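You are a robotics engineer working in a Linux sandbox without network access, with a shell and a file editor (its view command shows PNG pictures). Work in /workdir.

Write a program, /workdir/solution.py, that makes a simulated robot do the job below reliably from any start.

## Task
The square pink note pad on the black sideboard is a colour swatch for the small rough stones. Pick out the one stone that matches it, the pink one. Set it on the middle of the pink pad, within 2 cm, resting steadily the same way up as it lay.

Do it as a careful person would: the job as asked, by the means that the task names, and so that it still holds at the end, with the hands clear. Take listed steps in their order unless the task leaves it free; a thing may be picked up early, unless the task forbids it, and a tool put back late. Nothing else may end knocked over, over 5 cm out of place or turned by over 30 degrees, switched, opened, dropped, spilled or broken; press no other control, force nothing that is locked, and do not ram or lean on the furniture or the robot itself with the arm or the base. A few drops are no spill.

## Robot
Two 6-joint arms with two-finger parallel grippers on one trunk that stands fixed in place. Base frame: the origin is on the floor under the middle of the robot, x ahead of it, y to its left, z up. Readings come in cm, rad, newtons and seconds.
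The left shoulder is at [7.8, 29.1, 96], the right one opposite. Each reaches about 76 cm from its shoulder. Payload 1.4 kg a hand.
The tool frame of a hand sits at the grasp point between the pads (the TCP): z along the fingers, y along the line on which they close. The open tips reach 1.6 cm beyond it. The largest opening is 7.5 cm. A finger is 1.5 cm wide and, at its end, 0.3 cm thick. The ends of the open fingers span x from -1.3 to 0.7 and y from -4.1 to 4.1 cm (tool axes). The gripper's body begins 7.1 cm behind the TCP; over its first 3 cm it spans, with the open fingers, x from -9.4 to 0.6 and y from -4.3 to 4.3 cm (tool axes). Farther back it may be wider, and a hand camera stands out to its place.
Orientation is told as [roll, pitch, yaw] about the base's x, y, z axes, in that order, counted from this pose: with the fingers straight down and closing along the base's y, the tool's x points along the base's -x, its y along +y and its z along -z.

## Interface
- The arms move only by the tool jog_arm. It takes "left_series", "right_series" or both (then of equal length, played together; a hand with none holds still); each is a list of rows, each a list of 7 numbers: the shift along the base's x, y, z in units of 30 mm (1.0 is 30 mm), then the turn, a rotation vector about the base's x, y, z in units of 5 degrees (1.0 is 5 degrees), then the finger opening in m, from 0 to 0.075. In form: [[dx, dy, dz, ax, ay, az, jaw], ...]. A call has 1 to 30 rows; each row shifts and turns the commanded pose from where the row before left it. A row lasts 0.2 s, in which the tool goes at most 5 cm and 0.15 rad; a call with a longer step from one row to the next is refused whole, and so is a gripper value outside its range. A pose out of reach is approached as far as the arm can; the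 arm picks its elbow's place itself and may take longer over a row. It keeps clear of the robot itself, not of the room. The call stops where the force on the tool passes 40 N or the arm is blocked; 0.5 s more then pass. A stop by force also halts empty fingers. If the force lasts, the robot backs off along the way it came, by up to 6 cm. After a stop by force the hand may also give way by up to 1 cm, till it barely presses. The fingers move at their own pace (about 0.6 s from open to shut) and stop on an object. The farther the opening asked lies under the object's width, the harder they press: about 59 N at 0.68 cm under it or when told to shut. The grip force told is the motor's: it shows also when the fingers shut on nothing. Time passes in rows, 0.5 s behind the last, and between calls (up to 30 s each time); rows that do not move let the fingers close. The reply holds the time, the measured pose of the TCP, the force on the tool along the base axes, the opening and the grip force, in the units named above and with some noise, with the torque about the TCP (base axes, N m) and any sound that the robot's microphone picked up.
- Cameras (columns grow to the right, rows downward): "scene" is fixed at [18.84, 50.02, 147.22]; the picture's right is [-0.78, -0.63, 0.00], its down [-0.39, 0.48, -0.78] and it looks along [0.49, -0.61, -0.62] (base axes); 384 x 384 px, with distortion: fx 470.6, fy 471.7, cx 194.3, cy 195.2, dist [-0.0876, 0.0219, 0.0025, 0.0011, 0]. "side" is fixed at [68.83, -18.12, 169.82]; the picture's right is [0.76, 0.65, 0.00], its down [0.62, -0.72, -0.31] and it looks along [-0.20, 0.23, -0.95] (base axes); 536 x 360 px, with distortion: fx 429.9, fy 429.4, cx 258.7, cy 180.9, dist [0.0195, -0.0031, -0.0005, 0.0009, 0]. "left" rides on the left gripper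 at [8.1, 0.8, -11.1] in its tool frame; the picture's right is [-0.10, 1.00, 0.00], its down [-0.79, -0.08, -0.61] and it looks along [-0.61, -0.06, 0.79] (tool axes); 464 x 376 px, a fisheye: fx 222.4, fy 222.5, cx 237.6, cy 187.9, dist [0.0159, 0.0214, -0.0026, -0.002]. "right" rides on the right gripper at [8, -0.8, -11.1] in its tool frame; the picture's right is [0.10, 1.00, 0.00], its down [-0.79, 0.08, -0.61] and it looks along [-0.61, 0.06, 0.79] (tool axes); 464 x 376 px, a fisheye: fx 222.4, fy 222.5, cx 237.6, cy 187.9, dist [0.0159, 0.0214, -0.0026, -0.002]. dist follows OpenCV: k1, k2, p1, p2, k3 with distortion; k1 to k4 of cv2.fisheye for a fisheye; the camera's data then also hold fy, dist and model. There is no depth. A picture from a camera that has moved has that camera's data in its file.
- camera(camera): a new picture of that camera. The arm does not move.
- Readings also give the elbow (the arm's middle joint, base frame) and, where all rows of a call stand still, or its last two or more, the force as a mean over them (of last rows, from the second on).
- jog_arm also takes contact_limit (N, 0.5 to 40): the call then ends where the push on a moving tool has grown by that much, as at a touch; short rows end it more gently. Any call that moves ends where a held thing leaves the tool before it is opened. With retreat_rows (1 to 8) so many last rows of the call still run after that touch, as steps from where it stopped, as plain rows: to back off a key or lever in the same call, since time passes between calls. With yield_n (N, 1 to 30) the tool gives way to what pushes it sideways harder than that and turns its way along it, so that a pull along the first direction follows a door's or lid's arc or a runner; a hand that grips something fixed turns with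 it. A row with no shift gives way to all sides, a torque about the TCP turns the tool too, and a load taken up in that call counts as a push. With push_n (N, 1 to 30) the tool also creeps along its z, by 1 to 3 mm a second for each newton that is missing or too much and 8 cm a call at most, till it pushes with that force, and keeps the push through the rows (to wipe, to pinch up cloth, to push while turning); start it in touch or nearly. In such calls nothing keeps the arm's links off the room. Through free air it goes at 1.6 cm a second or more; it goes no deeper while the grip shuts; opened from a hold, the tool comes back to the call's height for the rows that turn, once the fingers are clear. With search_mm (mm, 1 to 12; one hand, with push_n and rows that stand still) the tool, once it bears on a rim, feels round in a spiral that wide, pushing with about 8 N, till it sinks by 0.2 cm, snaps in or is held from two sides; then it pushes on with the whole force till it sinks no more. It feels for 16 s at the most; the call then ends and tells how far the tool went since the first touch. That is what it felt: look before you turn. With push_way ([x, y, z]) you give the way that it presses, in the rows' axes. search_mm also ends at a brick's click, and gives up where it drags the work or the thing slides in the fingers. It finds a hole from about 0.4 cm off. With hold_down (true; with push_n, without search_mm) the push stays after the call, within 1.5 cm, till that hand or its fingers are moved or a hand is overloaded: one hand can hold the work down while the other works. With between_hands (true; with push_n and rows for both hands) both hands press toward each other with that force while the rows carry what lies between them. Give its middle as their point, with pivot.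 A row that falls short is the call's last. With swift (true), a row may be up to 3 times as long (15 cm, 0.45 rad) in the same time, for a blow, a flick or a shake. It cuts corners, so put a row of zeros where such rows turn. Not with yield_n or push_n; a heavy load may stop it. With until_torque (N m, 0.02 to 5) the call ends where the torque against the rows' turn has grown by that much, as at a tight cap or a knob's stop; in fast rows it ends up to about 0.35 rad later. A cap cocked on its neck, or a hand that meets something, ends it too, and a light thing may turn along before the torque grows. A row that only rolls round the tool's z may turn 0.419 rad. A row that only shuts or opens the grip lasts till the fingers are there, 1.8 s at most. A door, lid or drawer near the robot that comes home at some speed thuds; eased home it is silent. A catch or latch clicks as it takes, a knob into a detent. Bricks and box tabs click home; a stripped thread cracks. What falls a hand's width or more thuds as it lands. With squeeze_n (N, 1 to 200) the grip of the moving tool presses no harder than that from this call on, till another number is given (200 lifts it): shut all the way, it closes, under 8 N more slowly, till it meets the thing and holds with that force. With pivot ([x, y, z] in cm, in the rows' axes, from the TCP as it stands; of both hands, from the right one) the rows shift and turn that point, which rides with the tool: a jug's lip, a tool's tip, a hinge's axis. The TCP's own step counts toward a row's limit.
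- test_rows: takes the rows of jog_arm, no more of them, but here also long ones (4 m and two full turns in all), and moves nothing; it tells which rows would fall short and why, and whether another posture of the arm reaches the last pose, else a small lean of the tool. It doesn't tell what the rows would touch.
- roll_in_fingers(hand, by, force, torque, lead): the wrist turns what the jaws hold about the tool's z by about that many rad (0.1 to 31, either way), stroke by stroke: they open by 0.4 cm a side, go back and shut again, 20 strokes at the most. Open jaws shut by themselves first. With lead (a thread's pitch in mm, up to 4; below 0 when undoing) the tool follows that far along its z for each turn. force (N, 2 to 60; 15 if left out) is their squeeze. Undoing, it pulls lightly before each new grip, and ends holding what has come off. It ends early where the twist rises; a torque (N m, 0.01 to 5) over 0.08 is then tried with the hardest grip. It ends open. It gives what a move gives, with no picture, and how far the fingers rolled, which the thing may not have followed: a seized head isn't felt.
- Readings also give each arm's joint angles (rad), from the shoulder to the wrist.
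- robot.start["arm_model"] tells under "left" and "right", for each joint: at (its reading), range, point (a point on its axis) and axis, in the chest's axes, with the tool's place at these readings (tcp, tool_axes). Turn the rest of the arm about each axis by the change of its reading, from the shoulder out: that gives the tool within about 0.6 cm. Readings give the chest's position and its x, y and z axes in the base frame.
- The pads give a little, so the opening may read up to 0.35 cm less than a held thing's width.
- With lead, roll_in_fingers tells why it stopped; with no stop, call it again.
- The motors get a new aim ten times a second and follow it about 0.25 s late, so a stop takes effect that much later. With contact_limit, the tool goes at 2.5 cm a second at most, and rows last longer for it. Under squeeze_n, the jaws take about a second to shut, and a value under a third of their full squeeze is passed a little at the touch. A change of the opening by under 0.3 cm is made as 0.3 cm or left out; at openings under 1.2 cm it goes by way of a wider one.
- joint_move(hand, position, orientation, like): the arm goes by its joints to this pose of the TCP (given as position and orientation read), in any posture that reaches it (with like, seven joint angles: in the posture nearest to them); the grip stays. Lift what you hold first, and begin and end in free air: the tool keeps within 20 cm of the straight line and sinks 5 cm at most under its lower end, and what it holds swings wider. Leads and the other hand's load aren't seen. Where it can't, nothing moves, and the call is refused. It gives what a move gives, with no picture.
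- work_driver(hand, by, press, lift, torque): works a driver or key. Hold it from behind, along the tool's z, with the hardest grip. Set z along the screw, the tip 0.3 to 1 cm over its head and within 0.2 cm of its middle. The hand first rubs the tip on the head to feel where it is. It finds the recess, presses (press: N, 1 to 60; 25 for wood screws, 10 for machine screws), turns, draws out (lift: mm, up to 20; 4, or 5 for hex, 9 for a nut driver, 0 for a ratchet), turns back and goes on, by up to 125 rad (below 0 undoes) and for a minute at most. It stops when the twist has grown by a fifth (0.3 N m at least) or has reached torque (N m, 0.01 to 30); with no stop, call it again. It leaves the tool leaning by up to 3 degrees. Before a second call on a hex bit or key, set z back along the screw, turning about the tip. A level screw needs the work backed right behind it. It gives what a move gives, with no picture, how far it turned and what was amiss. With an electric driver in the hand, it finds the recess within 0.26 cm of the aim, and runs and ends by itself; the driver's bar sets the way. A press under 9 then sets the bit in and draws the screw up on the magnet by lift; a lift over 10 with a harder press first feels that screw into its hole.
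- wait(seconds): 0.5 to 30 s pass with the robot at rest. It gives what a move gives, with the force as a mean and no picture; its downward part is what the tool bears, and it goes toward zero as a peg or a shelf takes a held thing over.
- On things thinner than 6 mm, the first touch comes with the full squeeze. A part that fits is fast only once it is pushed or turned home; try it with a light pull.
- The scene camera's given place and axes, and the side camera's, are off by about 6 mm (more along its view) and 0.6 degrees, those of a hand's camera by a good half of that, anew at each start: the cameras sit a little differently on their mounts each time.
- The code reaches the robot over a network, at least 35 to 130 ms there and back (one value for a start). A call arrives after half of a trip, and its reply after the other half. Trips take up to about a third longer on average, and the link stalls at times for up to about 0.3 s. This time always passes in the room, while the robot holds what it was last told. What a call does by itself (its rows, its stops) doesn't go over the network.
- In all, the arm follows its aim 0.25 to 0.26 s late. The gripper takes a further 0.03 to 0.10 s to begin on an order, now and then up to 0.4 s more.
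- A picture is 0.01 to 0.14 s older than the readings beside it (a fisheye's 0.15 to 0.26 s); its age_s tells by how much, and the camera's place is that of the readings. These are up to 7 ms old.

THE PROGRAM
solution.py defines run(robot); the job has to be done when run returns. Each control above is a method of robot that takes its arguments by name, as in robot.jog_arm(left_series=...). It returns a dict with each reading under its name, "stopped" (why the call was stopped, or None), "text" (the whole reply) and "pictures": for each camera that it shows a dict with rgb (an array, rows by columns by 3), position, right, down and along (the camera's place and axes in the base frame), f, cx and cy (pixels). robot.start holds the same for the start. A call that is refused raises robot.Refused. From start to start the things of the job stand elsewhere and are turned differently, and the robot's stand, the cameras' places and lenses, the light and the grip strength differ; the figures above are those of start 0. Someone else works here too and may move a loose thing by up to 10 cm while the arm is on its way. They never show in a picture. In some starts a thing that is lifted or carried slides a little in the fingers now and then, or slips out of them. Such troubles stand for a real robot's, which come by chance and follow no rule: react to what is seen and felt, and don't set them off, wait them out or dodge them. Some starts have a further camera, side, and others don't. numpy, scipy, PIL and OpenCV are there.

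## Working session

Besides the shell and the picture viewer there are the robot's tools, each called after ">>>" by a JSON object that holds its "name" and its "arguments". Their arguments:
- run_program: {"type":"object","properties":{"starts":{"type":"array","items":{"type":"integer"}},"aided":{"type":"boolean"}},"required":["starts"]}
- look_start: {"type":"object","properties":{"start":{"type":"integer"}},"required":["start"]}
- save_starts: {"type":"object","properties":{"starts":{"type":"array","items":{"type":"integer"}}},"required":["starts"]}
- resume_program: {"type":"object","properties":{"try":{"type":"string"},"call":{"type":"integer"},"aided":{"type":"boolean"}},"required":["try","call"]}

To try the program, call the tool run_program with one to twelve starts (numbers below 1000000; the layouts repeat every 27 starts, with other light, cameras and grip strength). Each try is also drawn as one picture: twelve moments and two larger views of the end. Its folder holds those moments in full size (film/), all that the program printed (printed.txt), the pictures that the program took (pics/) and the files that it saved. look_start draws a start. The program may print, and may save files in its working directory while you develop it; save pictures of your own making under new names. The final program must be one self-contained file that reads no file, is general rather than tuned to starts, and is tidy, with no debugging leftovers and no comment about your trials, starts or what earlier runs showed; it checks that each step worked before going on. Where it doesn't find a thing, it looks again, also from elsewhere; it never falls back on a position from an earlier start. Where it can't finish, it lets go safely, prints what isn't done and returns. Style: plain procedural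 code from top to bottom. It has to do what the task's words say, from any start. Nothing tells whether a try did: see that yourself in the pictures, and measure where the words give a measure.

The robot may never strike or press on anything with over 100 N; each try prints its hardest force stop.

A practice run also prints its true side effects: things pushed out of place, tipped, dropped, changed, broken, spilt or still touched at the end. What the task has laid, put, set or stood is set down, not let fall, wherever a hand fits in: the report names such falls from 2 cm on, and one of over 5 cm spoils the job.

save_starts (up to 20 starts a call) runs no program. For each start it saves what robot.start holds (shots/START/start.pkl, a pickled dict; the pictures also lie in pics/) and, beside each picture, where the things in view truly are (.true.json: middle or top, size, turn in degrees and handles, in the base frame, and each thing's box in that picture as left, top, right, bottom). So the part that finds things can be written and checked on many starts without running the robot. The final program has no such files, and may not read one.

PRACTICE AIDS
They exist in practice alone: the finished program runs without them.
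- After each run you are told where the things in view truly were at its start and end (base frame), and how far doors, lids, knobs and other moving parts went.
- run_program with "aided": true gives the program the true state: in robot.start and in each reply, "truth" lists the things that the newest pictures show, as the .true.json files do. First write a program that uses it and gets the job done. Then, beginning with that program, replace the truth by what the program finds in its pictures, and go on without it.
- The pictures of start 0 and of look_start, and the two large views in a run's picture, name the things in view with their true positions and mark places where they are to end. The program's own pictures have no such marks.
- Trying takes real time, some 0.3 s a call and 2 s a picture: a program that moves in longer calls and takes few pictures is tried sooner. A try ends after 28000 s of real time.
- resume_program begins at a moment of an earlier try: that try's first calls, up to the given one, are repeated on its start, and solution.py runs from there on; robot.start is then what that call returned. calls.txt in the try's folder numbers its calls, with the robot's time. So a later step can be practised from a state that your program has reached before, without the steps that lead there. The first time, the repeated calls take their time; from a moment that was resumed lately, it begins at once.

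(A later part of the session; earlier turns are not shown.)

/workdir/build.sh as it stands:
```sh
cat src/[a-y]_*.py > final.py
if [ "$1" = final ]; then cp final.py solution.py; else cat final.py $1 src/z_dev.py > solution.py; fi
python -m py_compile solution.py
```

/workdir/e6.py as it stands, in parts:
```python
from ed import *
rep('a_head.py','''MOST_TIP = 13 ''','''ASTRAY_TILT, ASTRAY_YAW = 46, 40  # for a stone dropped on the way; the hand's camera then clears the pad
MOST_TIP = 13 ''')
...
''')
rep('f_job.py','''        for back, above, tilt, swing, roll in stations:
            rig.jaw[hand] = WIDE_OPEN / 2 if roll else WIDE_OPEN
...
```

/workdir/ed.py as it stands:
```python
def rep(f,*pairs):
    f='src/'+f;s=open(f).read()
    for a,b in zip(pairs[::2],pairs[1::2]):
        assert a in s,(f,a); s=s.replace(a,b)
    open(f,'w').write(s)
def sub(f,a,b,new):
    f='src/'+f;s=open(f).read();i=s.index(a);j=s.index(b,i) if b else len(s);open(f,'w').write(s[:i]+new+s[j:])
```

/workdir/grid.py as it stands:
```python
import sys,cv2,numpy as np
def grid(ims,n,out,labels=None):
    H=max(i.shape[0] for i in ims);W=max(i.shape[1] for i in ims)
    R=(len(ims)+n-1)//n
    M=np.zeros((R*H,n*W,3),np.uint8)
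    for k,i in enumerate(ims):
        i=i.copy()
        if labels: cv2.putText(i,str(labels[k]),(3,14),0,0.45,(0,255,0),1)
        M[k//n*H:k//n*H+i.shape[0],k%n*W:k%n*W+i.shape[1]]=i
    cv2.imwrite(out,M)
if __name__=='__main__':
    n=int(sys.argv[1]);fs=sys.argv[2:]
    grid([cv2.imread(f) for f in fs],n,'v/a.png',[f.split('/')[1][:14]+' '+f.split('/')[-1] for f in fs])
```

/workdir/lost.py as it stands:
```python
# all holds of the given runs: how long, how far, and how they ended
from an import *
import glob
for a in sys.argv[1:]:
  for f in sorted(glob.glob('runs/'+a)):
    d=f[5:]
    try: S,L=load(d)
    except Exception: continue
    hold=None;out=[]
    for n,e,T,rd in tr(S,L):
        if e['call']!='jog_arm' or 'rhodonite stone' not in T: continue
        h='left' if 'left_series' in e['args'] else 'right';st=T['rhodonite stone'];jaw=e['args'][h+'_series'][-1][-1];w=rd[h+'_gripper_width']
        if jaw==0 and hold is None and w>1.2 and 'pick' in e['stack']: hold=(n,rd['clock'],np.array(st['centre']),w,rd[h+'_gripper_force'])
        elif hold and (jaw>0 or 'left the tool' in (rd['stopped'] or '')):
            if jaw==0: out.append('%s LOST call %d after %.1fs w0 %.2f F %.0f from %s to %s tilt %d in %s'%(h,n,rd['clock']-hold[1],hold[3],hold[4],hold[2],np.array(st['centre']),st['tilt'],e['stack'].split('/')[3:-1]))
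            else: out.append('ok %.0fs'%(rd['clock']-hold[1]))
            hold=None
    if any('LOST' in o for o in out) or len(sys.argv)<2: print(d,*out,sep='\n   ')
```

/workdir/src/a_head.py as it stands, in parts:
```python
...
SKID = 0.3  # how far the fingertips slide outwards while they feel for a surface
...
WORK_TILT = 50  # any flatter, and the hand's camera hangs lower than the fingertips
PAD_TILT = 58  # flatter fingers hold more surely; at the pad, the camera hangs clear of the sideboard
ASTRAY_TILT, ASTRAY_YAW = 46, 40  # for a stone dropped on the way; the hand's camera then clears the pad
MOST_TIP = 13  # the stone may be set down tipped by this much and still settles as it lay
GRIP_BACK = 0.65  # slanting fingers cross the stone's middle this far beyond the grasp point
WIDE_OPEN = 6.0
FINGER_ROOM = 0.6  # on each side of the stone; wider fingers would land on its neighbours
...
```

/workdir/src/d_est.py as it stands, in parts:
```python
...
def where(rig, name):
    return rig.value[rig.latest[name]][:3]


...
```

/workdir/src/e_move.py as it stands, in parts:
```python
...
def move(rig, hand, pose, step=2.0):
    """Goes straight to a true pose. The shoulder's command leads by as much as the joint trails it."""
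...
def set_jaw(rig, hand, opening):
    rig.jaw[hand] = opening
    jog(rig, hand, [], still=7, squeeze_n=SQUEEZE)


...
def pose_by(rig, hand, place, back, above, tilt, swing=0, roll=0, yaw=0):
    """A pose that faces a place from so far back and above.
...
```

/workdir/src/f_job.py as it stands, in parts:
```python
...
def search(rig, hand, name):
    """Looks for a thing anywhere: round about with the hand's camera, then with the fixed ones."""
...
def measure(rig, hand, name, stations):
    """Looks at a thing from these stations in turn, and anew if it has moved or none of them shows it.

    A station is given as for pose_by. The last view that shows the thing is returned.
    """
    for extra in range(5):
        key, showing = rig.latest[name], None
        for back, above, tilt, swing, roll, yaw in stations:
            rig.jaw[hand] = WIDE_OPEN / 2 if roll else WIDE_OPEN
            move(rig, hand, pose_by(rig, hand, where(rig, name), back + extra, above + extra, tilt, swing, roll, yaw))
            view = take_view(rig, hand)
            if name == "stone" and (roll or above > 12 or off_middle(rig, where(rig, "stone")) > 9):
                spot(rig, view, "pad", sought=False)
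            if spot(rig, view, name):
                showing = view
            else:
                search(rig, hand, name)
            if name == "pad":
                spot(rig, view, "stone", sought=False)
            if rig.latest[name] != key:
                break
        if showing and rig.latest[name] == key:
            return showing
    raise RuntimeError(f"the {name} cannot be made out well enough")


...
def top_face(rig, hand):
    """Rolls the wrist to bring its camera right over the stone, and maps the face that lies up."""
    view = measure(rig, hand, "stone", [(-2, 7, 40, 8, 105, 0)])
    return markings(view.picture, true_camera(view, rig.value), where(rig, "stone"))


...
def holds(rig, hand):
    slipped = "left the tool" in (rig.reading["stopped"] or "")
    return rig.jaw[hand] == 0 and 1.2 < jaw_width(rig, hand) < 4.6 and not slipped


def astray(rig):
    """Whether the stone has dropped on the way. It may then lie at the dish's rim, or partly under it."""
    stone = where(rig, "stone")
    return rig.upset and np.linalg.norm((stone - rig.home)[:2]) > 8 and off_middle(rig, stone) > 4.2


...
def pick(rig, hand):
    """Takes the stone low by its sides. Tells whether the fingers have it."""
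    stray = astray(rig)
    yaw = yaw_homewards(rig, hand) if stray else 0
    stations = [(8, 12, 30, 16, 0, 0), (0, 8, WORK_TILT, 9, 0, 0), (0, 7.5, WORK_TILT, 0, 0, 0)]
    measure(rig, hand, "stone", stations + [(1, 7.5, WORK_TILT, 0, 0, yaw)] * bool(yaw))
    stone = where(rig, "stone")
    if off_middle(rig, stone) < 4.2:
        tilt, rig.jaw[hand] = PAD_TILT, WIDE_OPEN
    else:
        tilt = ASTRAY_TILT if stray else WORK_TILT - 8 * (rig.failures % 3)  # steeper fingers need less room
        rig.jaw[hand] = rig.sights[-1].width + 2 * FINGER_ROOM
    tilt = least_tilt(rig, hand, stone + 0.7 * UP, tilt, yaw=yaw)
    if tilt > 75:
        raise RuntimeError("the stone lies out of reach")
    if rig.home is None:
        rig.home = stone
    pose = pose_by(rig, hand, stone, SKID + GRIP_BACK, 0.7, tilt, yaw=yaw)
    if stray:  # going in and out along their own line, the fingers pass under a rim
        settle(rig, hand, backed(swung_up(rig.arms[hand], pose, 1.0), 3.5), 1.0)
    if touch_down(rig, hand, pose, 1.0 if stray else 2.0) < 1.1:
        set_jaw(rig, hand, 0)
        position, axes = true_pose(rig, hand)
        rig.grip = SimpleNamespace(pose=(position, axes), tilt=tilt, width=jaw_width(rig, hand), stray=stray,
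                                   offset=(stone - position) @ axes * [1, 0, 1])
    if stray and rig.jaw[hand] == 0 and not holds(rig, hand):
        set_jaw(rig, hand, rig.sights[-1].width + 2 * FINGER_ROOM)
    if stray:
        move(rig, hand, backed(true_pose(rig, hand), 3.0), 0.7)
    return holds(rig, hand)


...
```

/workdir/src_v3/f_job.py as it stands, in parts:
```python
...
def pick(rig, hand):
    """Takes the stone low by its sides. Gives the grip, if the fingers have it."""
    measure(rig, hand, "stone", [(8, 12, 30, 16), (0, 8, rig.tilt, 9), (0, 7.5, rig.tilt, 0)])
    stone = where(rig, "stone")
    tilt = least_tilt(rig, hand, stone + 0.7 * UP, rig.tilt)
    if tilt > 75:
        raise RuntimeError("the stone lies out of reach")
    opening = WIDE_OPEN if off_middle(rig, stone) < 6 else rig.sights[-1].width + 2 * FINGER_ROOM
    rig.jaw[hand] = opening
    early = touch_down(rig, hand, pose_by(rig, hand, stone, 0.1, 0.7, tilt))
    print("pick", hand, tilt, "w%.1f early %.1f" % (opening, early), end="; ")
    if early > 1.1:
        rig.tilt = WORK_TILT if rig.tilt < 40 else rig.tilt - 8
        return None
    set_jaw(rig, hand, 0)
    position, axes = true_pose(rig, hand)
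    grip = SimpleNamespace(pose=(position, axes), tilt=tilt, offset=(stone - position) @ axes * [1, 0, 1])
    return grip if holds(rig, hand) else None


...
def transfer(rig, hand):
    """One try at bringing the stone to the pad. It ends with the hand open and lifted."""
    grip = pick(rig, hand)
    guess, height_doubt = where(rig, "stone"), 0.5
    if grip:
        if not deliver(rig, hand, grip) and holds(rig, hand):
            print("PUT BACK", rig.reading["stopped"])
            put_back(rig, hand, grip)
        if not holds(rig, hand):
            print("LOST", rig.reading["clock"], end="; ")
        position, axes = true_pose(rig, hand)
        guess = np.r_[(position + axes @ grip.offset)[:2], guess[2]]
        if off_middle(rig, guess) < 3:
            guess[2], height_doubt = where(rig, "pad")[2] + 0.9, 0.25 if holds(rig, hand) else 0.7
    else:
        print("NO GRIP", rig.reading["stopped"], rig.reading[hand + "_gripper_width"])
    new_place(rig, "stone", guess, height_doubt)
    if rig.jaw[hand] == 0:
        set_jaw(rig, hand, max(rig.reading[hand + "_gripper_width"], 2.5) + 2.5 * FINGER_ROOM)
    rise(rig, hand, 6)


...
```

```bash
cd /workdir && export OMP_NUM_THREADS=1 OPENBLAS_NUM_THREADS=1; python an.py 031_start31 j 26 66 | grep -v "pick/f/touch_down \[" | sed 's/transfer\/f\///; s/measure\/measure/m/; s/ dq.*//; s/lag \[[^]]*\]//' | cut -c1-170 | tail -14;  python an.py 031_start32 njc 36 52 | sed 's/transfer\/f\///; s/measure\/measure/m/; s/ dq.*//; s/lag \[[^]]*\]//' | cut -c1-170
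```

```text
41 r pick/measure [57.9 14.5 90.0] t54 w 6.0  st [65.2, 6.2, 83.7] 118  
43 r pick/measure [64.5  5.8 89.7] t54 w 6.0  st [65.2, 6.2, 83.7] 118  
45 r pick/settle/settle [61.5  3.9 86.2] t52 w 4.2  st [65.2, 6.2, 83.7] 118  
46 r pick/f/touch_down/settle/settle [63.8  5.3 84.1] t52 w 4.2  st [65.2, 6.2, 83.7] 118  
55 r pick/set_jaw [64.1  5.6 83.5] t53 w 2.75  st [65.2, 6.3, 83.7] 118  
56 r pick [62.4  4.6 85.4] t53 w 2.7  st [63.5, 5.3, 85.4] 121  
57 r deliver/rise/settle/settle [62.6  4.6 87.1] t55 w 2.7  st [63.7, 5.2, 87.1] 123  
58 r deliver/rise/settle/settle [62.9  4.8 88.5] t55 w 0.0  st [67.2, 8.2, 83.5] 0 stopped in row 4 (right hand): the held thing left the tool; 
59 r transfer/let_go/set_jaw [62.9  4.8 88.5] t55 w 4.0  st [67.2, 8.2, 83.5] 0  
60 r transfer/let_go/rise/settle/settle [63.2  5.1 94.4] t61 w 4.0  st [67.2, 8.2, 83.5] 0  
61 r f/survey/measure [50.3 -2.9 99.5] t31 w 6.0  st [67.2, 8.2, 83.5] 0  
63 r f/survey/measure [ 51.6 -10.5  95.9] t37 w 6.0  st [67.2, 8.2, 83.5] 0  
65 r park [ 48.3 -11.7  99.6] t38 w 6.0  st [67.2, 8.2, 83.5] 0  
66 r park [ 26.3 -29.7 101.9] t1 w 6.0  st [67.2, 8.2, 83.5] 0  
36 r pick/measure [60.1 -0.6 90.3] t49 w 6.01  st [64.9, -9.0, 83.0] 0  
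37 camera right do_job/pick/measure/take_view
38 r pick/measure/f/search [ 35.9  -9.2 104.4] t44 w 6.01  st [64.9, -9.0, 83.0] 0  
39 camera right do_job/pick/measure/f/search/take_view
39    right DROP ('pad', 6) dm 0.0 err [ 0.3  0.4 -0.5] [7.3]
39    right ('stone', 14) dm 0.2 err [-0.7 -0.5 -0.5] []
40 r pick/measure [63.9 -9.2 89.8] t50 w 6.01  st [64.9, -9.0, 83.0] 0  
41 camera right do_job/pick/measure/take_view
41    right ('stone', 14) dm 0.2 err [-0.5 -0.6 -0.6] []
42 r pick/measure [ 63.8 -10.4  89.6] t50 w 6.01  st [64.9, -9.0, 83.0] 0  
43 camera right do_job/pick/measure/take_view
43    right ('stone', 14) dm 0.0 err [-0.5 -0.6 -0.6] []
44 r pick/settle/settle [ 62.6 -12.4  86.7] t47 w 4.1  st [64.9, -9.0, 83.0] 0  
45 r pick/f/touch_down/settle/settle [ 64.1 -10.6  84.0] t47 w 4.1  st [64.9, -9.0, 83.0] 0  
46 r pick/f/touch_down [ 64.0 -10.6  83.5] t46 w 4.1  st [64.9, -9.0, 83.0] 0  
47 r pick/f/touch_down [ 63.9 -10.6  83.2] t46 w 4.1  st [65.0, -9.0, 83.0] 0  
48 r pick/f/touch_down [ 64.0 -10.6  83.2] t46 w 4.1  st [65.0, -9.0, 83.0] 0  
49 r pick/f/touch_down [ 64.0 -10.6  83.1] t46 w 4.1  st [65.0, -9.0, 83.0] 0  
50 r pick/f/touch_down [ 64.0 -10.6  83.1] t46 w 4.1  st [65.0, -9.0, 83.0] 0  
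51 r pick/f/touch_down [ 64.1 -10.5  83.2] t46 w 4.1  st [65.0, -9.0, 83.0] 0  
52 r pick/set_jaw [ 64.2 -10.4  83.6] t47 w 2.56  st [65.6, -8.8, 83.2] 12  
```

```bash
cd /workdir && export OMP_NUM_THREADS=1 OPENBLAS_NUM_THREADS=1; cat pv2.py | head -30; python an.py 031_start32 n 0 44 | cut -c1-120; for s in 59 41 42 45 28; do echo $s; python an.py 031_start$s nj 26 70 | sed 's/ dq.*//; s/lag \[[^]]*\]//' | grep -E "right \(|pick/set_jaw" | awk '/set_jaw/{print a; print b; print; exit} /pad/{a=$0} /stone/{b=$0}'; done
```

```text
# pv2.py cols zoom run:calls ; draws the program's stone candidates (first red, others blue), and the pad outlines (green)
from an import *
from grid import grid
ims=[];lab=[];zoom=float(sys.argv[2])
for a in sys.argv[3:]:
    d,cs=a.split(':');S,L=load(d)
    for n,e,T,rd in tr(S,L):
        if e['call']!='camera' or str(n) not in cs.split(','): continue
        cam=e['args']['camera'];p=e['reply']['pictures'][cam];im=(255*(p['rgb']/255.)**.8).astype(np.uint8)
        rig=new_rig(SimpleNamespace(start=S));rig.reading=rd;rig.value=dict(e['value']);rig.latest=e['latest'];v=take_view(rig,cam,p)
        c=true_camera(v,rig.value);pad=rig.value[rig.latest['pad']]
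        for px in pink_patches(p,*PAD_LIMITS)[:1]: im[px[:,1],px[:,0]]=(0,255,0)
        for i,px in enumerate(stone_patches(p,c,pad,1.45)):
            s=stone_shape(pixel_rays(p,px),c,where(rig,'stone')[2]);px=np.int32(np.round(px)).clip(0,[463,375]);im[px[:,1],px[:,0]]=(255,0,0) if i==0 else (0,120,255)
            print(n,i,None if s is None else (s.guess,round(s.radius,2)),'pad',pad[:3])
        ins=pad_insets(all_rays(p),c,pad)[0];o=outline(ins>0) if (ins>0).any() else np.zeros((0,2),int);im[o[:,1],o[:,0]]=(255,255,0)
        im=im[10:230,30:430]
        ims.append(cv2.resize(im[...,::-1],None,fx=zoom,fy=zoom,interpolation=cv2.INTER_CUBIC));lab.append(f'{d} {n}')
grid(ims,int(sys.argv[1]),'v/a.png',lab)
0    scene ('pad', 6) dm 0.7 err [ 1.0 -0.2 -0.3] [7.2] dq [ 0.0 -0.0  0.0 -0.0  0.0 -0.0]
0    scene ('stone', 7) dm 0.0 err [0.4 0.8 0.5] [] dq [ 0.0  0.0 -0.0  0.0  0.0 -0.0]
3    left ('pad', 6) dm 0.3 err [0.6 0.7 0.5] [7.2] dq [ 0.1  0.3 -0.1  0.1 -0.4 -0.5]
3    left ('stone', 7) dm 0.2 err [ 0.6  0.1 -0.3] [] dq [ 0.0 -0.0  0.0 -0.2 -0.5 -0.2]
5    left ('pad', 6) dm 3.5 err [ 0.2 -0.4 -0.3] [7.4] dq [ 0.7  0.9 -0.6  0.3  1.2  1.7]
5    left ('stone', 7) dm 0.2 err [ 0.0 -0.2 -0.6] [] dq [ 0.8  0.9 -0.6  0.2  1.3  1.9]
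7    left ('stone', 7) dm 0.5 err [ 0.1 -0.3 -0.7] [] dq [ 0.7  1.0 -0.7  0.3  1.3  1.9]
9    left ('pad', 6) dm 0.5 err [ 0.2 -0.3 -0.2] [7.3] dq [ 0.7  1.1 -0.8  0.3  1.2  1.9]
9    left ('stone', 7) dm 0.3 err [ 0.1 -0.2 -0.8] [] dq [ 0.6  1.1 -0.9  0.4  1.2  1.9]
11    left ('pad', 6) dm 3.0 err [ 0.1 -0.2 -0.4] [7.3] dq [ 0.4  1.2 -0.7  0.2  0.8  1.7]
11    left ('stone', 7) dm 0.1 err [-0.0 -0.1 -0.9] [] dq [ 0.4  1.2 -0.7  0.3  0.8  1.7]
13    left DROP ('pad', 6) dm 0.0 err [ 0.1 -0.2 -0.4] [7.3] dq [ 0.4  1.2 -0.7  0.3  0.8  1.7]
13    left ('stone', 7) dm 0.9 err [-0.0 -0.1 -1.0] [] dq [ 0.3  1.2 -0.7  0.3  0.7  1.6]
30    left DROP ('pad', 6) dm 0.0 err [ 0.1 -0.1 -0.5] [7.4] dq [ 0.3  1.2 -0.7  0.3  0.7  1.6]
30    left ('stone', 14) dm 0.0 err [-0.8 -1.1 -0.5] [] dq [ 0.3  1.2 -0.7  0.3  0.7  1.6]
33    right DROP ('pad', 6) dm 0.0 err [ 0.1 -0.1 -0.5] [7.4] dq [ 0.3  1.2 -0.7  0.3  0.7  1.6]
33    right ('stone', 14) dm 1.7 err [-1.2 -0.5 -0.2] [] dq [-0.2  2.1 -0.9  1.7  0.6  0.7]
35    right ('stone', 14) dm 2.8 err [-0.5 -0.5 -0.5] [] dq [-0.6  1.4 -0.7  2.1  0.5  1.4]
39    right DROP ('pad', 6) dm 0.0 err [ 0.3  0.4 -0.5] [7.3] dq [ 0.7  1.3 -0.8  0.4  0.6  1.5]
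39    right ('stone', 14) dm 0.2 err [-0.7 -0.5 -0.5] [] dq [-0.6  1.2 -0.4  2.2  0.4  1.6]
41    right ('stone', 14) dm 0.2 err [-0.5 -0.6 -0.6] [] dq [-0.5  1.1 -0.4  2.2  0.8  2.0]
43    right ('stone', 14) dm 0.0 err [-0.5 -0.6 -0.6] [] dq [-0.5  1.1 -0.4  2.2  0.8  2.0]
59
33    right ('pad', 6) dm 2.2 err [-0.4  0.2 -0.1] [7.3]
41    right ('stone', 14) dm 0.5 err [-0.4 -0.3 -0.3] []
52 r transfer/f/pick/set_jaw [61.9 -9.9 83.7] t47 w 3.18  st [62.8, -9.4, 83.0] 1  
41
34    right ('pad', 6) dm 1.8 err [-0.2  0.1  0.4] [7.2]
42    right ('stone', 14) dm 0.7 err [-0.2 -0.0  0.3] []
53 r transfer/f/pick/set_jaw [59.5 -7.0 84.0] t46 w 3.15  st [60.3, -6.6, 83.2] 118  
42
36    right ('pad', 6) dm 2.5 err [ 0.8 -0.4 -0.1] [7.6]
44    right ('stone', 14) dm 7.3 err [ 0.9 -0.4 -0.1] []
56 r transfer/f/pick/set_jaw [65.1  0.1 84.3] t47 w 2.97  st [64.7, 0.4, 83.1] 7  
45
34    right ('pad', 6) dm 3.2 err [ 0.1 -0.1 -0.4] [7.4]
42    right ('stone', 14) dm 1.6 err [ 0.2 -0.2 -0.7] []
53 r transfer/f/pick/set_jaw [63.8 -1.2 83.4] t50 w 3.26  st [63.9, -0.7, 83.0] 0  
28

43    right ('stone', 14) dm 0.4 err [-0.5 -1.0 -1.5] []
59 r transfer/f/pick/set_jaw [58.4 -8.6 81.6] t47 w 2.95  st [59.2, -7.4, 83.0] 171  
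```

```bash
cd /workdir && cat > e7.py <<'E'
from ed import *
rep('a_head.py','''ASTRAY_TILT, ASTRAY_YAW = 46, 40  # for a stone dropped on the way; the hand's camera then clears the pad
''','''ASTRAY = 12.5  # a stone dropped this far from its first place may have left its dish
ASTRAY_TILT, ASTRAY_YAW = 46, 40  # it is then taken across the pad, which the hand's camera has to clear
''')
rep('f_job.py','''A station is given as for pose_by. The last view that shows the thing is returned.''','''A station is given as for pose_by. The last sight from one is returned.''',
'''        key, showing = rig.latest[name], None
''','''        key, sight = rig.latest[name], None
''',
'''            move(rig, hand, pose_by(rig, hand, where(rig, name), back + extra, above + extra, tilt, swing, roll, yaw))
''','''            pose = pose_by(rig, hand, where(rig, name), back + extra, above + extra, tilt, swing, roll, yaw)
            move(rig, hand, pose)
''',
'''                showing = view
            else:
                search(rig, hand, name)
''','''                sight = rig.sights[-1]
            else:
                search(rig, hand, name)
                move(rig, hand, pose)
''',
'''        if showing and rig.latest[name] == key:
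            return showing
''','''        if sight and rig.latest[name] == key:
            return sight
''',
'''[(-2, 7, 40, 8, 105, 0)])
''','''[(-2, 7, 40, 8, 105, 0)]).view
''',
'[:2]) > 8 and','[:2]) > ASTRAY and',
'''    measure(rig, hand, "stone", stations + [(1, 7.5, WORK_TILT, 0, 0, yaw)] * bool(yaw))
''','''    if yaw:
        stations.append((1, 7.5, WORK_TILT, 0, 0, yaw))
    opening = measure(rig, hand, "stone", stations).width + 2 * FINGER_ROOM
''',
'''        tilt, rig.jaw[hand] = PAD_TILT, WIDE_OPEN
''','''        tilt, opening = PAD_TILT, WIDE_OPEN
''',
'''        rig.jaw[hand] = rig.sights[-1].width + 2 * FINGER_ROOM
''','',
'''    pose = pose_by(rig, hand, stone, SKID''','''    rig.jaw[hand] = opening
    pose = pose_by(rig, hand, stone, SKID''',
'''    if stray and rig.jaw[hand] == 0 and not holds(rig, hand):
        set_jaw(rig, hand, rig.sights[-1].width + 2 * FINGER_ROOM)
''','''        if not holds(rig, hand):
            set_jaw(rig, hand, opening)
''')
E
python e7.py && sh build.sh x_move.py && sed -n '/^def astray/,/^def turned_landing/p' src/f_job.py
```

```text
def astray(rig):
    """Whether the stone has dropped on the way. It may then lie at the dish's rim, or partly under it."""
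    stone = where(rig, "stone")
    return rig.upset and np.linalg.norm((stone - rig.home)[:2]) > ASTRAY and off_middle(rig, stone) > 4.2


def yaw_homewards(rig, hand):
    """The yaw that faces the stone's first place, as far as the hand reaches, and so the rim between them."""
    stone = where(rig, "stone")
    x, y, _ = (rig.home - stone) @ turn(UP * np.radians(heading_to(rig, hand, stone)))
    wanted = np.clip(np.degrees(np.arctan2(y, x)), -ASTRAY_YAW, ASTRAY_YAW) * (1, 0, 0.5)[rig.failures % 3]
    reached = (yaw for yaw in np.linspace(wanted, 0, 21)
               if least_tilt(rig, hand, stone + 0.7 * UP, ASTRAY_TILT, yaw=yaw) == ASTRAY_TILT)
    return next(reached, 0)


def pick(rig, hand):
    """Takes the stone low by its sides. Tells whether the fingers have it."""
    stray = astray(rig)
    yaw = yaw_homewards(rig, hand) if stray else 0
    stations = [(8, 12, 30, 16, 0, 0), (0, 8, WORK_TILT, 9, 0, 0), (0, 7.5, WORK_TILT, 0, 0, 0)]
    if yaw:
        stations.append((1, 7.5, WORK_TILT, 0, 0, yaw))
    opening = measure(rig, hand, "stone", stations).width + 2 * FINGER_ROOM
    stone = where(rig, "stone")
    if off_middle(rig, stone) < 4.2:
        tilt, opening = PAD_TILT, WIDE_OPEN
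    else:
        tilt = ASTRAY_TILT if stray else WORK_TILT - 8 * (rig.failures % 3)  # steeper fingers need less room
    tilt = least_tilt(rig, hand, stone + 0.7 * UP, tilt, yaw=yaw)
    if tilt > 75:
        raise RuntimeError("the stone lies out of reach")
    if rig.home is None:
        rig.home = stone
    rig.jaw[hand] = opening
    pose = pose_by(rig, hand, stone, SKID + GRIP_BACK, 0.7, tilt, yaw=yaw)
    if stray:  # going in and out along their own line, the fingers pass under a rim
        settle(rig, hand, backed(swung_up(rig.arms[hand], pose, 1.0), 3.5), 1.0)
    if touch_down(rig, hand, pose, 1.0 if stray else 2.0) < 1.1:
        set_jaw(rig, hand, 0)
        position, axes = true_pose(rig, hand)
        rig.grip = SimpleNamespace(pose=(position, axes), tilt=tilt, width=jaw_width(rig, hand), stray=stray,
                                   offset=(stone - position) @ axes * [1, 0, 1])
        if not holds(rig, hand):
            set_jaw(rig, hand, opening)
    if stray:
        move(rig, hand, backed(true_pose(rig, hand), 3.0), 0.7)
    return holds(rig, hand)


def turned_landing(rig, hand):
```

>>> {"name": "run_program", "arguments": {"starts": [83,85,86], "aided": true}}

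```text
start 83: the program ran to its end; ended at 390 s after 183 calls; force stops 0; side effects: none; picture: runs/032_start83/film.png
truly, at the start (base frame, cm): rhodonite stone middle [66.4, 11.1, 83.5], turned -144.0 degrees; sticky notes middle [61.9, -13.7, 82.5], turned -160.0 degrees; coral piece middle [63.4, 26.3, 86.8], turned -90.0 degrees; quartz stone middle [64.7, 6.1, 83.5], turned -72.0 degrees; malachite stone middle [59.5, -35.0, 82.9], turned -90.0 degrees; stone dish middle [69.0, 7.5, 83.9], turned -90.0 degrees; quartz stone middle [69.0, 3.0, 83.7], turned 0.0 degrees; obsidian stone middle [71.6, 11.1, 83.6], turned 144.0 degrees
truly, at the end (base frame, cm): rhodonite stone middle [70.7, -8.5, 83.0], turned -165.0 degrees; sticky notes middle [61.9, -13.7, 82.5], turned -160.0 degrees; malachite stone middle [59.5, -35.0, 82.9], turned -90.0 degrees; coral piece middle [63.4, 26.3, 86.8], turned -90.0 degrees; table flag middle [66.5, -40.7, 105.5], turned 40.0 degrees; pyrite cluster middle [62.8, -47.5, 83.9], turned -90.0 degrees
truly, parts that move: salt lamp switch turns from 0 (shut) to 50 (open) degrees: 50 at the start, 50 to 50 on the way, 50 at the end; black sideboard top drawer slides from 0 (shut) to 280 (open) mm: 0 at the start, 0 to 0 on the way, 0 at the end
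l off 25.8
; l down 0.5; FAKE pad (1, 6.5); l down -0.8; MOVED pad [-1.28 -6.51  0.  ] t 88.1; l off 4.9
; r off 6.1
; r down 0.0; NO GRIP; r off 8.2
; yaw 0; r down 0.3; NO GRIP; r off 8.2
; yaw 12; SEARCHED stone; SEARCHED stone; r down inf; NO GRIP; r off 9.7
; yaw 0; MOVED stone [-5.65 -5.81  0.  ] t 237.2; MOVED stone [5.69 5.89 0.  ] t 244.6; SEARCHED stone; SEARCHED stone; SEARCHED stone; SEARCHED stone; SEARCHED stone; SEARCHED stone; SEARCHED stone; SEARCHED stone; SEARCHED stone; SEARCHED stone; Not done: the pink stone is not set on the pad as asked; the stone cannot be made out well enough

start 85: the program ran to its end; ended at 958 s after 390 calls; force stops 0; side effects: none; picture: runs/032_start85/film.png
truly, at the start (base frame, cm): rhodonite stone middle [66.4, 16.1, 83.5], turned -144.0 degrees; sticky notes middle [60.9, -6.7, 82.5], turned 158.0 degrees; coral piece middle [63.4, 31.3, 86.8], turned -90.0 degrees; quartz stone middle [64.7, 11.1, 83.5], turned -72.0 degrees; malachite stone middle [59.5, -30.0, 82.9], turned -90.0 degrees; stone dish middle [69.0, 12.5, 83.9], turned -90.0 degrees
truly, at the end (base frame, cm): rhodonite stone middle [61.6, -7.3, 84.0], turned -163.0 degrees; sticky notes middle [61.4, -7.4, 82.5], turned 158.0 degrees; malachite stone middle [59.5, -30.0, 82.9], turned -90.0 degrees; coral piece middle [63.4, 31.3, 86.8], turned -90.0 degrees; table flag middle [66.5, -35.7, 105.5], turned 40.0 degrees; pyrite cluster middle [62.9, -42.5, 83.9], turned -90.0 degrees; small pot middle [60.5, -53.0, 85.1], turned -90.0 degrees
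truly, parts that move: black sideboard top drawer slides from 0 (shut) to 280 (open) mm: 0 at the start, 0 to 0 on the way, 0 at the end; salt lamp switch turns from 0 (shut) to 50 (open) degrees: 50 at the start, 50 to 50 on the way, 50 at the end
l off 23.7
; l down 0.5; UNDELIVERED LOST; l off 26.1
; T87 like 0.56; l down -0.0; UNDELIVERED LOST; l off 26.2
; T117 like 0.47; l down 0.4; UNDELIVERED LOST; l off 24.5
; T169 like 0.52; l down 0.1; no turn; FAKE pad (1, 6.5); l down -0.8; MOVED pad [-1.29 -6.86  0.  ] t 265.5; l off 7.5
; r off 7.1
; yaw 39; r down 0.2; NO GRIP; r off 8.1
; yaw 0; r down 0.3; r down 0.1; r off 1.2
; T169 like 0.52; r down -0.4; turn; r down 0.7; r off 2.1
; T0 like 0.86; MOVED stone [2.42 1.61 0.  ] t 576.8; r down -0.9; NO GRIP; r off 2.9
; T0 like 0.85; r down -0.1; NO GRIP; r off 2.9
; T0 like 0.82; r down -0.0; UNDELIVERED LOST; r off 3.3
; T0 like 0.87; r down 0.0; r down -0.1; r off 0.2
;

start 86: the program ran to its end; ended at 564 s after 275 calls; force stops 0; side effects: none; picture: runs/032_start86/film.png
truly, at the start (base frame, cm): rhodonite stone middle [66.4, 6.1, 83.5], turned -144.0 degrees; sticky notes middle [61.9, -14.6, 82.5], turned 2.0 degrees; malachite stone middle [59.5, -40.0, 82.9], turned -90.0 degrees; quartz stone middle [64.7, 1.1, 83.5], turned -72.0 degrees
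truly, at the end (base frame, cm): rhodonite stone middle [61.0, -14.0, 84.0], turned -179.0 degrees; sticky notes middle [62.1, -13.9, 82.5], turned -1.0 degrees; malachite stone middle [59.5, -40.0, 82.9], turned -90.0 degrees; coral piece middle [63.4, 21.3, 86.8], turned -90.0 degrees; table flag middle [66.5, -45.7, 105.5], turned 40.0 degrees
truly, parts that move: black sideboard top drawer slides from 0 (shut) to 280 (open) mm: 0 at the start, 0 to 0 on the way, 0 at the end; salt lamp switch turns from 0 (shut) to 50 (open) degrees: 50 at the start, 50 to 50 on the way, 50 at the end
l off 20.9
; l down 0.0; FAKE pad (-1.5, -4.5); l down 0.1; l off 4.8
; r off 4.7
; r down -0.4; NO GRIP; r off 5.3
; yaw 0; r down -1.0; r down -0.5; r off 0.7
; T59 like 0.47; r down -0.9; turn; r down -0.0; r off 0.9
; T93 like 0.52; r down -0.8; turn; r down 0.1; r off 1.4
; T172 like 0.49; r down -1.0; turn; r down 0.6; r off 1.2
; T0 like 0.87;
```

```bash
cd /workdir && export OMP_NUM_THREADS=1 OPENBLAS_NUM_THREADS=1; F='s/transfer\/f\///; s/measure\/measure/m/; s/ dq.*//; s/lag \[[^]]*\]//'; python an.py 032_start83 njc 38 100 | grep -v "pick/f/touch_down \[" | grep -v "measure \[" | sed "$F" | sed 's/ do_job.*//' | cut -c1-140; python lost.py '032*'; python an.py 032_start85 j 20 27 | sed "$F" | cut -c1-140; python an.py 030_start85 j 20 27 | sed "$F" | cut -c1-140
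```

```text
38 l deliver/f/touch_down [62.0 -6.1 83.4] t49 w 2.77  st [62.5, -6.2, 83.3] 5  
39 l deliver/f/touch_down [62.0 -6.1 83.1] t49 w 2.77  st [62.5, -6.2, 83.1] 5  
40 l deliver/f/touch_down [62.0 -6.1 83.1] t49 w 2.77  st [62.5, -6.2, 83.1] 5  
41 l deliver/f/touch_down [62.1 -6.2 83.0] t49 w 2.77  st [62.7, -6.3, 83.1] 5  
42 l deliver/f/touch_down [62.2 -6.3 83.0] t50 w 2.77  st [62.8, -6.4, 83.1] 5  
43 l deliver/f/touch_down [62.3 -6.3 83.2] t50 w 2.77  st [62.8, -6.4, 83.1] 5  
44 l transfer/let_go/set_jaw [62.2 -6.5 83.2] t50 w 4.29  st [62.9, -6.4, 83.0] 0  
45 l transfer/let_go/rise/settle [62.9 -7.0 88.8] t55 w 4.29  st [62.9, -6.4, 83.0] 0  
47 camera left
47    left DROP ('pad', 16) dm 0.0 err [ 0.7  7.1 -0.7] [7.4]
47    left ('stone', 17) dm 0.0 err [-1.2 -1.9  0.2] []
49 camera left
49    left ('pad', 20) dm 0.2 err [-0.6  0.5 -0.7] [7.4]
49    left DROP ('stone', 17) dm 0.0 err [-1.2 -1.9  0.2] []
51 camera left
51    left ('pad', 20) dm 5.2 err [-0.2  0.5 -0.7] [7.4]
51    left DROP ('stone', 17) dm 0.0 err [-1.2 -2.0  0.2] []
52 l park [50.3 -4.6 99.3] t39 w 5.99  st [62.9, -6.4, 83.0] 0  
53 l park [ 26.4  30.0 101.7] t1 w 5.99  st [62.9, -6.4, 83.0] 0  
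55 camera right
55    right ('pad', 20) dm 2.8 err [-0.2  0.3 -0.7] [7.4]
55    right ('stone', 17) dm 9.7 err [-1.9 -1.2  0.8] []
57 camera right
57    right ('stone', 17) dm 16.6 err [-1.8 -1.0  0.8] []
59 camera right
59    right ('stone', 17) dm 3.4 err [-1.8 -0.9  0.8] []
61 camera right
61    right ('stone', 17) dm 5.5 err [-1.4 -1.0  0.7] []
62 r pick/f/touch_down/settle [60.9 -7.4 86.5] t52 w 4.11  st [62.9, -6.4, 83.0] 0  
72 r pick/set_jaw [60.6 -7.6 84.4] t50 w 0.0  st [64.0, -5.0, 83.0] 0  
73 r pick/set_jaw [60.6 -7.6 84.4] t50 w 4.14  st [64.0, -5.0, 83.0] 0  
74 r transfer/let_go/rise/settle [61.4 -7.2 90.2] t56 w 4.14  st [64.0, -5.0, 83.0] 0  
76 camera right
76    right ('pad', 20) dm 8.3 err [ 0.4 -0.3 -0.8] [7.6]
76    right ('stone', 26) dm 0.0 err [-1.5 -0.9  0.7] []
78 camera right
78    right ('stone', 26) dm 0.4 err [-1.2 -0.6  0.4] []
80 camera right
80    right ('stone', 26) dm 1.6 err [-1.5 -0.8  0.7] []
82 camera right
82    right ('stone', 26) dm 3.1 err [-1.0 -0.9  0.4] []
83 r pick/settle [59.9 -7.0 87.5] t47 w 4.22  st [70.7, -8.5, 83.0] 0  
84 r pick/f/touch_down/settle [62.1 -6.0 84.9] t47 w 4.22  st [70.7, -8.5, 83.0] 0  
85 r pick/f/touch_down/settle [62.3 -6.1 85.0] t47 w 4.22  st [70.7, -8.5, 83.0] 0  
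95 r pick/set_jaw [62.4 -5.9 84.4] t47 w 0.0  st [70.7, -8.5, 83.0] 0  
96 r pick/set_jaw [62.8 -6.9 84.5] t47 w 4.14  st [70.7, -8.5, 83.0] 0  
97 r pick [60.8 -7.8 86.5] t46 w 4.18  st [70.7, -8.5, 83.0] 0  
98 r transfer/let_go/rise/settle [61.4 -7.6 92.3] t52 w 4.18  st [70.7, -8.5, 83.0] 0  
100 camera right
100    right ('pad', 20) dm 3.3 err [ 0.5 -0.5 -0.8] [7.6]
100    right ('stone', 31) dm 0.1 err [-1.6 -1.1  0.4] []
032_start85
   left LOST call 29 after 2.1s w0 2.78 F 14 from [66.3 15.9 83.5] to [68.0 18.1 83.8] tilt 87 in ['deliver', 'rise', 'settle', 'move']
   left LOST call 55 after 1.9s w0 1.91 F 13 from [68.0 17.5 83.9] to [65.7 18.8 83.6] tilt 117 in ['deliver', 'rise', 'settle', 'move']
   left LOST call 81 after 5.2s w0 2.70 F 15 from [65.6 18.3 83.6] to [66.0 17.1 83.5] tilt 169 in ['deliver', 'settle', 'move']
   ok 30s
   ok 36s
   ok 36s
   ok 2s
   right LOST call 341 after 1.5s w0 3.16 F 14 from [61.1 -4.2 84.0] to [61.6 -4.0 84.0] tilt 0 in ['deliver', 'rise', 'settle', 'move']
   ok 36s
20 l pick/f/touch_down [65.0 16.5 84.6] t51 w 4.29  st [66.4, 16.1, 83.5] 0  
21 l pick/f/touch_down [64.9 16.5 83.9] t51 w 4.29  st [66.4, 16.1, 83.5] 0  
22 l pick/f/touch_down [64.8 16.6 83.6] t50 w 4.29  st [66.4, 16.1, 83.5] 0  
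23 l pick/f/touch_down [64.8 16.6 83.3] t50 w 4.29  st [66.4, 16.1, 83.5] 0  
24 l pick/f/touch_down [64.9 16.5 83.3] t50 w 4.29  st [66.4, 16.1, 83.5] 0  
25 l pick/f/touch_down [65.0 16.5 83.3] t51 w 4.29  st [66.4, 16.1, 83.5] 0  
26 l pick/f/touch_down [65.1 16.5 83.3] t51 w 4.29  st [66.4, 16.1, 83.5] 0  
27 l pick/f/touch_down [65.2 16.5 83.4] t51 w 4.29  st [66.4, 16.1, 83.5] 0  Traceback (most recent call last):
  File "/workdir/an.py", line 18, in <module>
    S,L=load(sys.argv[1]);kinds=sys.argv[2];lo,hi=(map(int,sys.argv[3:5]) if len(sys.argv)>3 else(0,999))
        ~~~~^^^^^^^^^^^^^
  File "/workdir/an.py", line 6, in load
    return pickle.load(open(glob.glob(f'runs/{d}/log.pkl')[0],'rb'))
                            ~~~~~~~~~~~~~~~~~~~~~~~~~~~~~~^^^
IndexError: list index out of range
```

```bash
cd /workdir && export OMP_NUM_THREADS=1 OPENBLAS_NUM_THREADS=1; F='s/transfer\/f\///; s/measure\/measure/m/; s/ dq.*//; s/lag \[[^]]*\]//'; python an.py 032_start83 njc 100 140 | grep -v "pick/f/touch_down \[" | grep -v "measure \[" | grep -v "search \[" | sed "$F" | sed 's/ do_job\// /; s/.take_view//' | cut -c1-120; sed -i '/ins=pad_insets/d' pv2.py
```

```text
100 camera right f/survey/m
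100    right ('pad', 20) dm 3.3 err [ 0.5 -0.5 -0.8] [7.6]
100    right ('stone', 31) dm 0.1 err [-1.6 -1.1  0.4] []
102 camera right pick/m
104 camera right pick/m/f/search
104    right ('pad', 20) dm 0.9 err [ 0.7 -0.5 -0.8] [7.6]
104    right ('stone', 31) dm 0.5 err [-1.3 -0.9  0.4] []
107 camera right pick/m
109 camera right pick/m/f/search
109    right ('pad', 20) dm 0.9 err [ 0.7 -0.5 -0.8] [7.6]
109    right ('stone', 31) dm 2.7 err [-1.0 -0.8  0.2] []
112 camera right pick/m
112    right ('stone', 31) dm 4.4 err [-0.8 -1.1  0.2] []
114 camera right pick/m
114    right ('stone', 31) dm 2.1 err [-0.0 -1.0 -0.2] []
115 r pick/settle [67.6 -9.6 88.2] t53 w 4.37  st [70.7, -8.5, 83.0] 0  
116 r pick/settle [68.1 -9.6 87.9] t55 w 4.33  st [70.7, -8.5, 83.0] 0  
117 r pick/settle [68.1 -9.9 87.5] t56 w 4.33  st [70.7, -8.5, 83.0] 0  
118 r pick/settle [ 67.8 -10.4  87.3] t55 w 4.33  st [70.7, -8.5, 83.0] 0  
119 r pick/f/touch_down/settle [70.2 -7.7 87.6] t55 w 4.29  st [70.7, -8.5, 83.0] 0  
120 r pick [68.1 -8.8 89.2] t54 w 4.37  st [70.7, -8.5, 83.0] 0  
121 r transfer/let_go/rise/settle [68.3 -8.6 94.8] t59 w 4.37  st [70.7, -8.5, 83.0] 0  
123 camera right f/survey/m
123    right ('pad', 20) dm 5.5 err [ 0.9 -0.6 -0.7] [7.7]
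123    right ('stone', 39) dm 0.0 err [ 0.2 -0.9 -0.2] []
125 camera right f/survey/m
125    right ('pad', 20) dm 6.1 err [ 0.8 -0.7 -0.7] [7.7]
125    right ('stone', 39) dm 1.1 err [ 0.4 -1.0 -0.4] []
127 camera right pick/m
127    right ('stone', 43) dm 0.0 err [-5.2 -6.8 -0.4] []
129 camera right pick/m
131 camera right pick/m/f/search
131    right ('pad', 20) dm 0.4 err [ 0.8 -0.7 -0.7] [7.7]
131    right ('stone', 46) dm 0.0 err [ 0.5 -0.9 -0.4] []
134 camera right pick/m
136 camera right pick/m/f/search
136    right ('pad', 20) dm 1.3 err [ 0.8 -0.7 -0.7] [7.7]
136    right ('stone', 46) dm 0.1 err [ 0.5 -0.9 -0.4] []
139 camera right pick/m
```

```bash
cd /workdir && export OMP_NUM_THREADS=1 OPENBLAS_NUM_THREADS=1; python pv2.py 3 1.05 032_start83:57,59,61,102,107,112,123,127,134 | cut -c1-100
```

```text
57 0 (array([59.3, -6.3, 83.8]), np.float64(1.37)) pad [ 61.8 -13.6  82.2]
59 0 (array([60.0, -7.2, 83.8]), np.float64(1.49)) pad [ 62.2 -13.7  82.2]
59 1 None pad [ 62.2 -13.7  82.2]
61 0 (array([61.4, -8.1, 83.8]), np.float64(1.47)) pad [ 62.1 -13.6  82.2]
61 1 None pad [ 62.1 -13.6  82.2]
61 2 None pad [ 62.1 -13.6  82.2]
61 3 None pad [ 62.1 -13.6  82.2]
112 0 (array([ 70.0, -10.0,  83.2]), np.float64(1.74)) pad [ 62.7 -14.2  82.2]
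112 1 None pad [ 62.7 -14.2  82.2]
123 0 None pad [ 62.9 -14.3  82.3]
123 1 (array([70.8, -9.2, 82.8]), np.float64(1.74)) pad [ 62.9 -14.3  82.3]
127 0 (array([ 65.8, -15.7,  82.6]), np.float64(1.0)) pad [ 62.7 -14.4  82.3]
```

View /workdir/v/a.png

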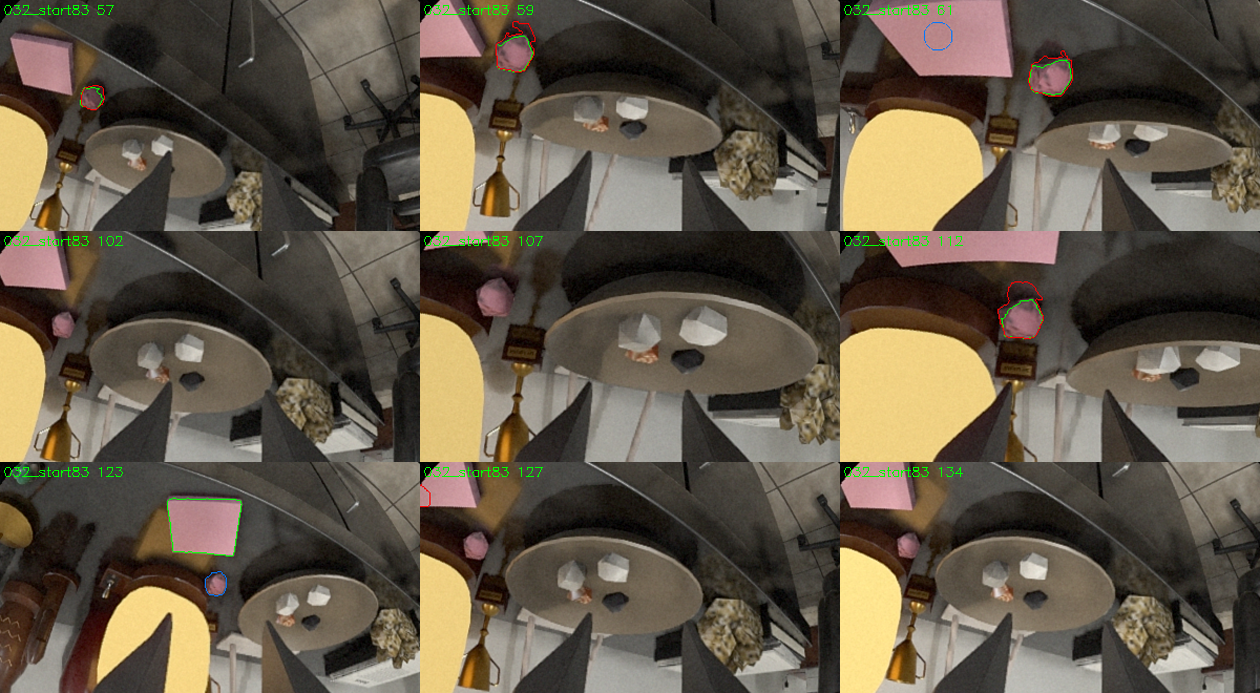

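```bash
cd /workdir && cat t_r2.py; cat t_r5.py; ls -la /tmp/*.pkl *.pkl 2>/dev/null
```

```text
# collects all logged stone views with the pad estimate that the program had then (after its glimpse)
from an import *
import glob
C=[]
for a in sys.argv[1:]:
  for f in sorted(glob.glob('runs/'+a)):
    d=f[5:];S,L=load(d);rig=new_rig(SimpleNamespace(start=S));E=[(n,e,dict(T),rd) for n,e,T,rd in tr(S,L)]
    for i,(n,e,T,rd) in enumerate(E):
        if e['call']!='camera' or 'deliver' in e['stack'] or 'pad' not in e['latest'] or e['args']['camera'] not in HANDS or 'rhodonite stone' not in T: continue
        h=e['args']['camera'];st,pd=T['rhodonite stone'],T['sticky notes'];off=np.subtract(st['centre'],pd['centre'])
        rig.reading=rd;p=e['reply']['pictures'][h];v=take_view(rig,h,p);val=dict(e['value']);nx=E[i+1][1];gl=False;key=e['latest']['pad']
        if nx['call']=='note' and nx['name']=='pad' and 'DROP' not in nx['camera']: val=dict(nx['value']);gl=True;key=nx['key']
        vk=[k for k in val if k[0]=='view'];val[v.key]=val[vk[-1]] if gl else np.zeros(1);cam=true_camera(v,val);pad=val[key]
        C.append(dict(d=d,n=n,stack=e['stack'],p=p,cam=cam,pad=pad,off=off,tilt=st['tilt'],gl=gl))
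pickle.dump(C,open('/tmp/views.pkl','wb'));print(len(C))
# what spot would choose in the collected views: right / wrong / none, by the stone's distance from the pad
from an import *
import an
from multiprocessing import Pool
C=pickle.load(open('/tmp/views.pkl','rb'))
exec(open(sys.argv[1]+'/c_see.py').read(),an.__dict__)
JIT=float(sys.argv[2]);TWO=int(sys.argv[3])
def one(i):
    c=C[i];rng=np.random.default_rng(i);X=c['pad'][:3]+c['off']-[0,0,.6];cam=(c['cam'][0]+JIT*rng.normal(size=3)*[1,1,.5],c['cam'][1])
    S=[s for s in (stone_shape(pixel_rays(c['p'],px),c['cam'],X[2]) for px in an.stone_patches(c['p'],cam,c['pad'],1.45)) if s]
    E=[(s.guess-X)[:2] for s in S];E=[e for e in E if np.linalg.norm(e)<14]
    if TWO: E=sorted(E,key=lambda e:np.linalg.norm(e)>3.5)
    return E[0] if E else np.array([np.nan]*2)
if __name__=='__main__':
    R=np.array(Pool(2).map(one,range(len(C))));off=np.array([np.linalg.norm(c['off'][:2]) for c in C]);er=np.linalg.norm(R,axis=1);np.save('/tmp/r5.npy',R)
    np.set_printoptions(precision=2)
    for nm,m in(('on',off<2.5),('rim',(off>=2.5)&(off<4.5)),('beside',(off>=4.5)&(off<9)),('far',off>=9)):
        print(nm,m.sum(),'none',np.isnan(er[m]).sum(),'wrong',(er[m]>3).sum(),'err 50/90',np.nanpercentile(er[m&(er<3)],[50,90]))
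    if len(sys.argv)>4:
        for i,c in enumerate(C):
            if not er[i]<3 and off[i]<9: print(i,c['d'],c['n'],c['stack'][-40:-10],'gl',int(c['gl']),'off %.1f'%off[i],R[i])
-rw-r--r-- 1 agent agent    6560 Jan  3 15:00 /tmp/f3.pkl
-rw-r--r-- 1 agent agent 6744840 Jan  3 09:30 faces.pkl
```

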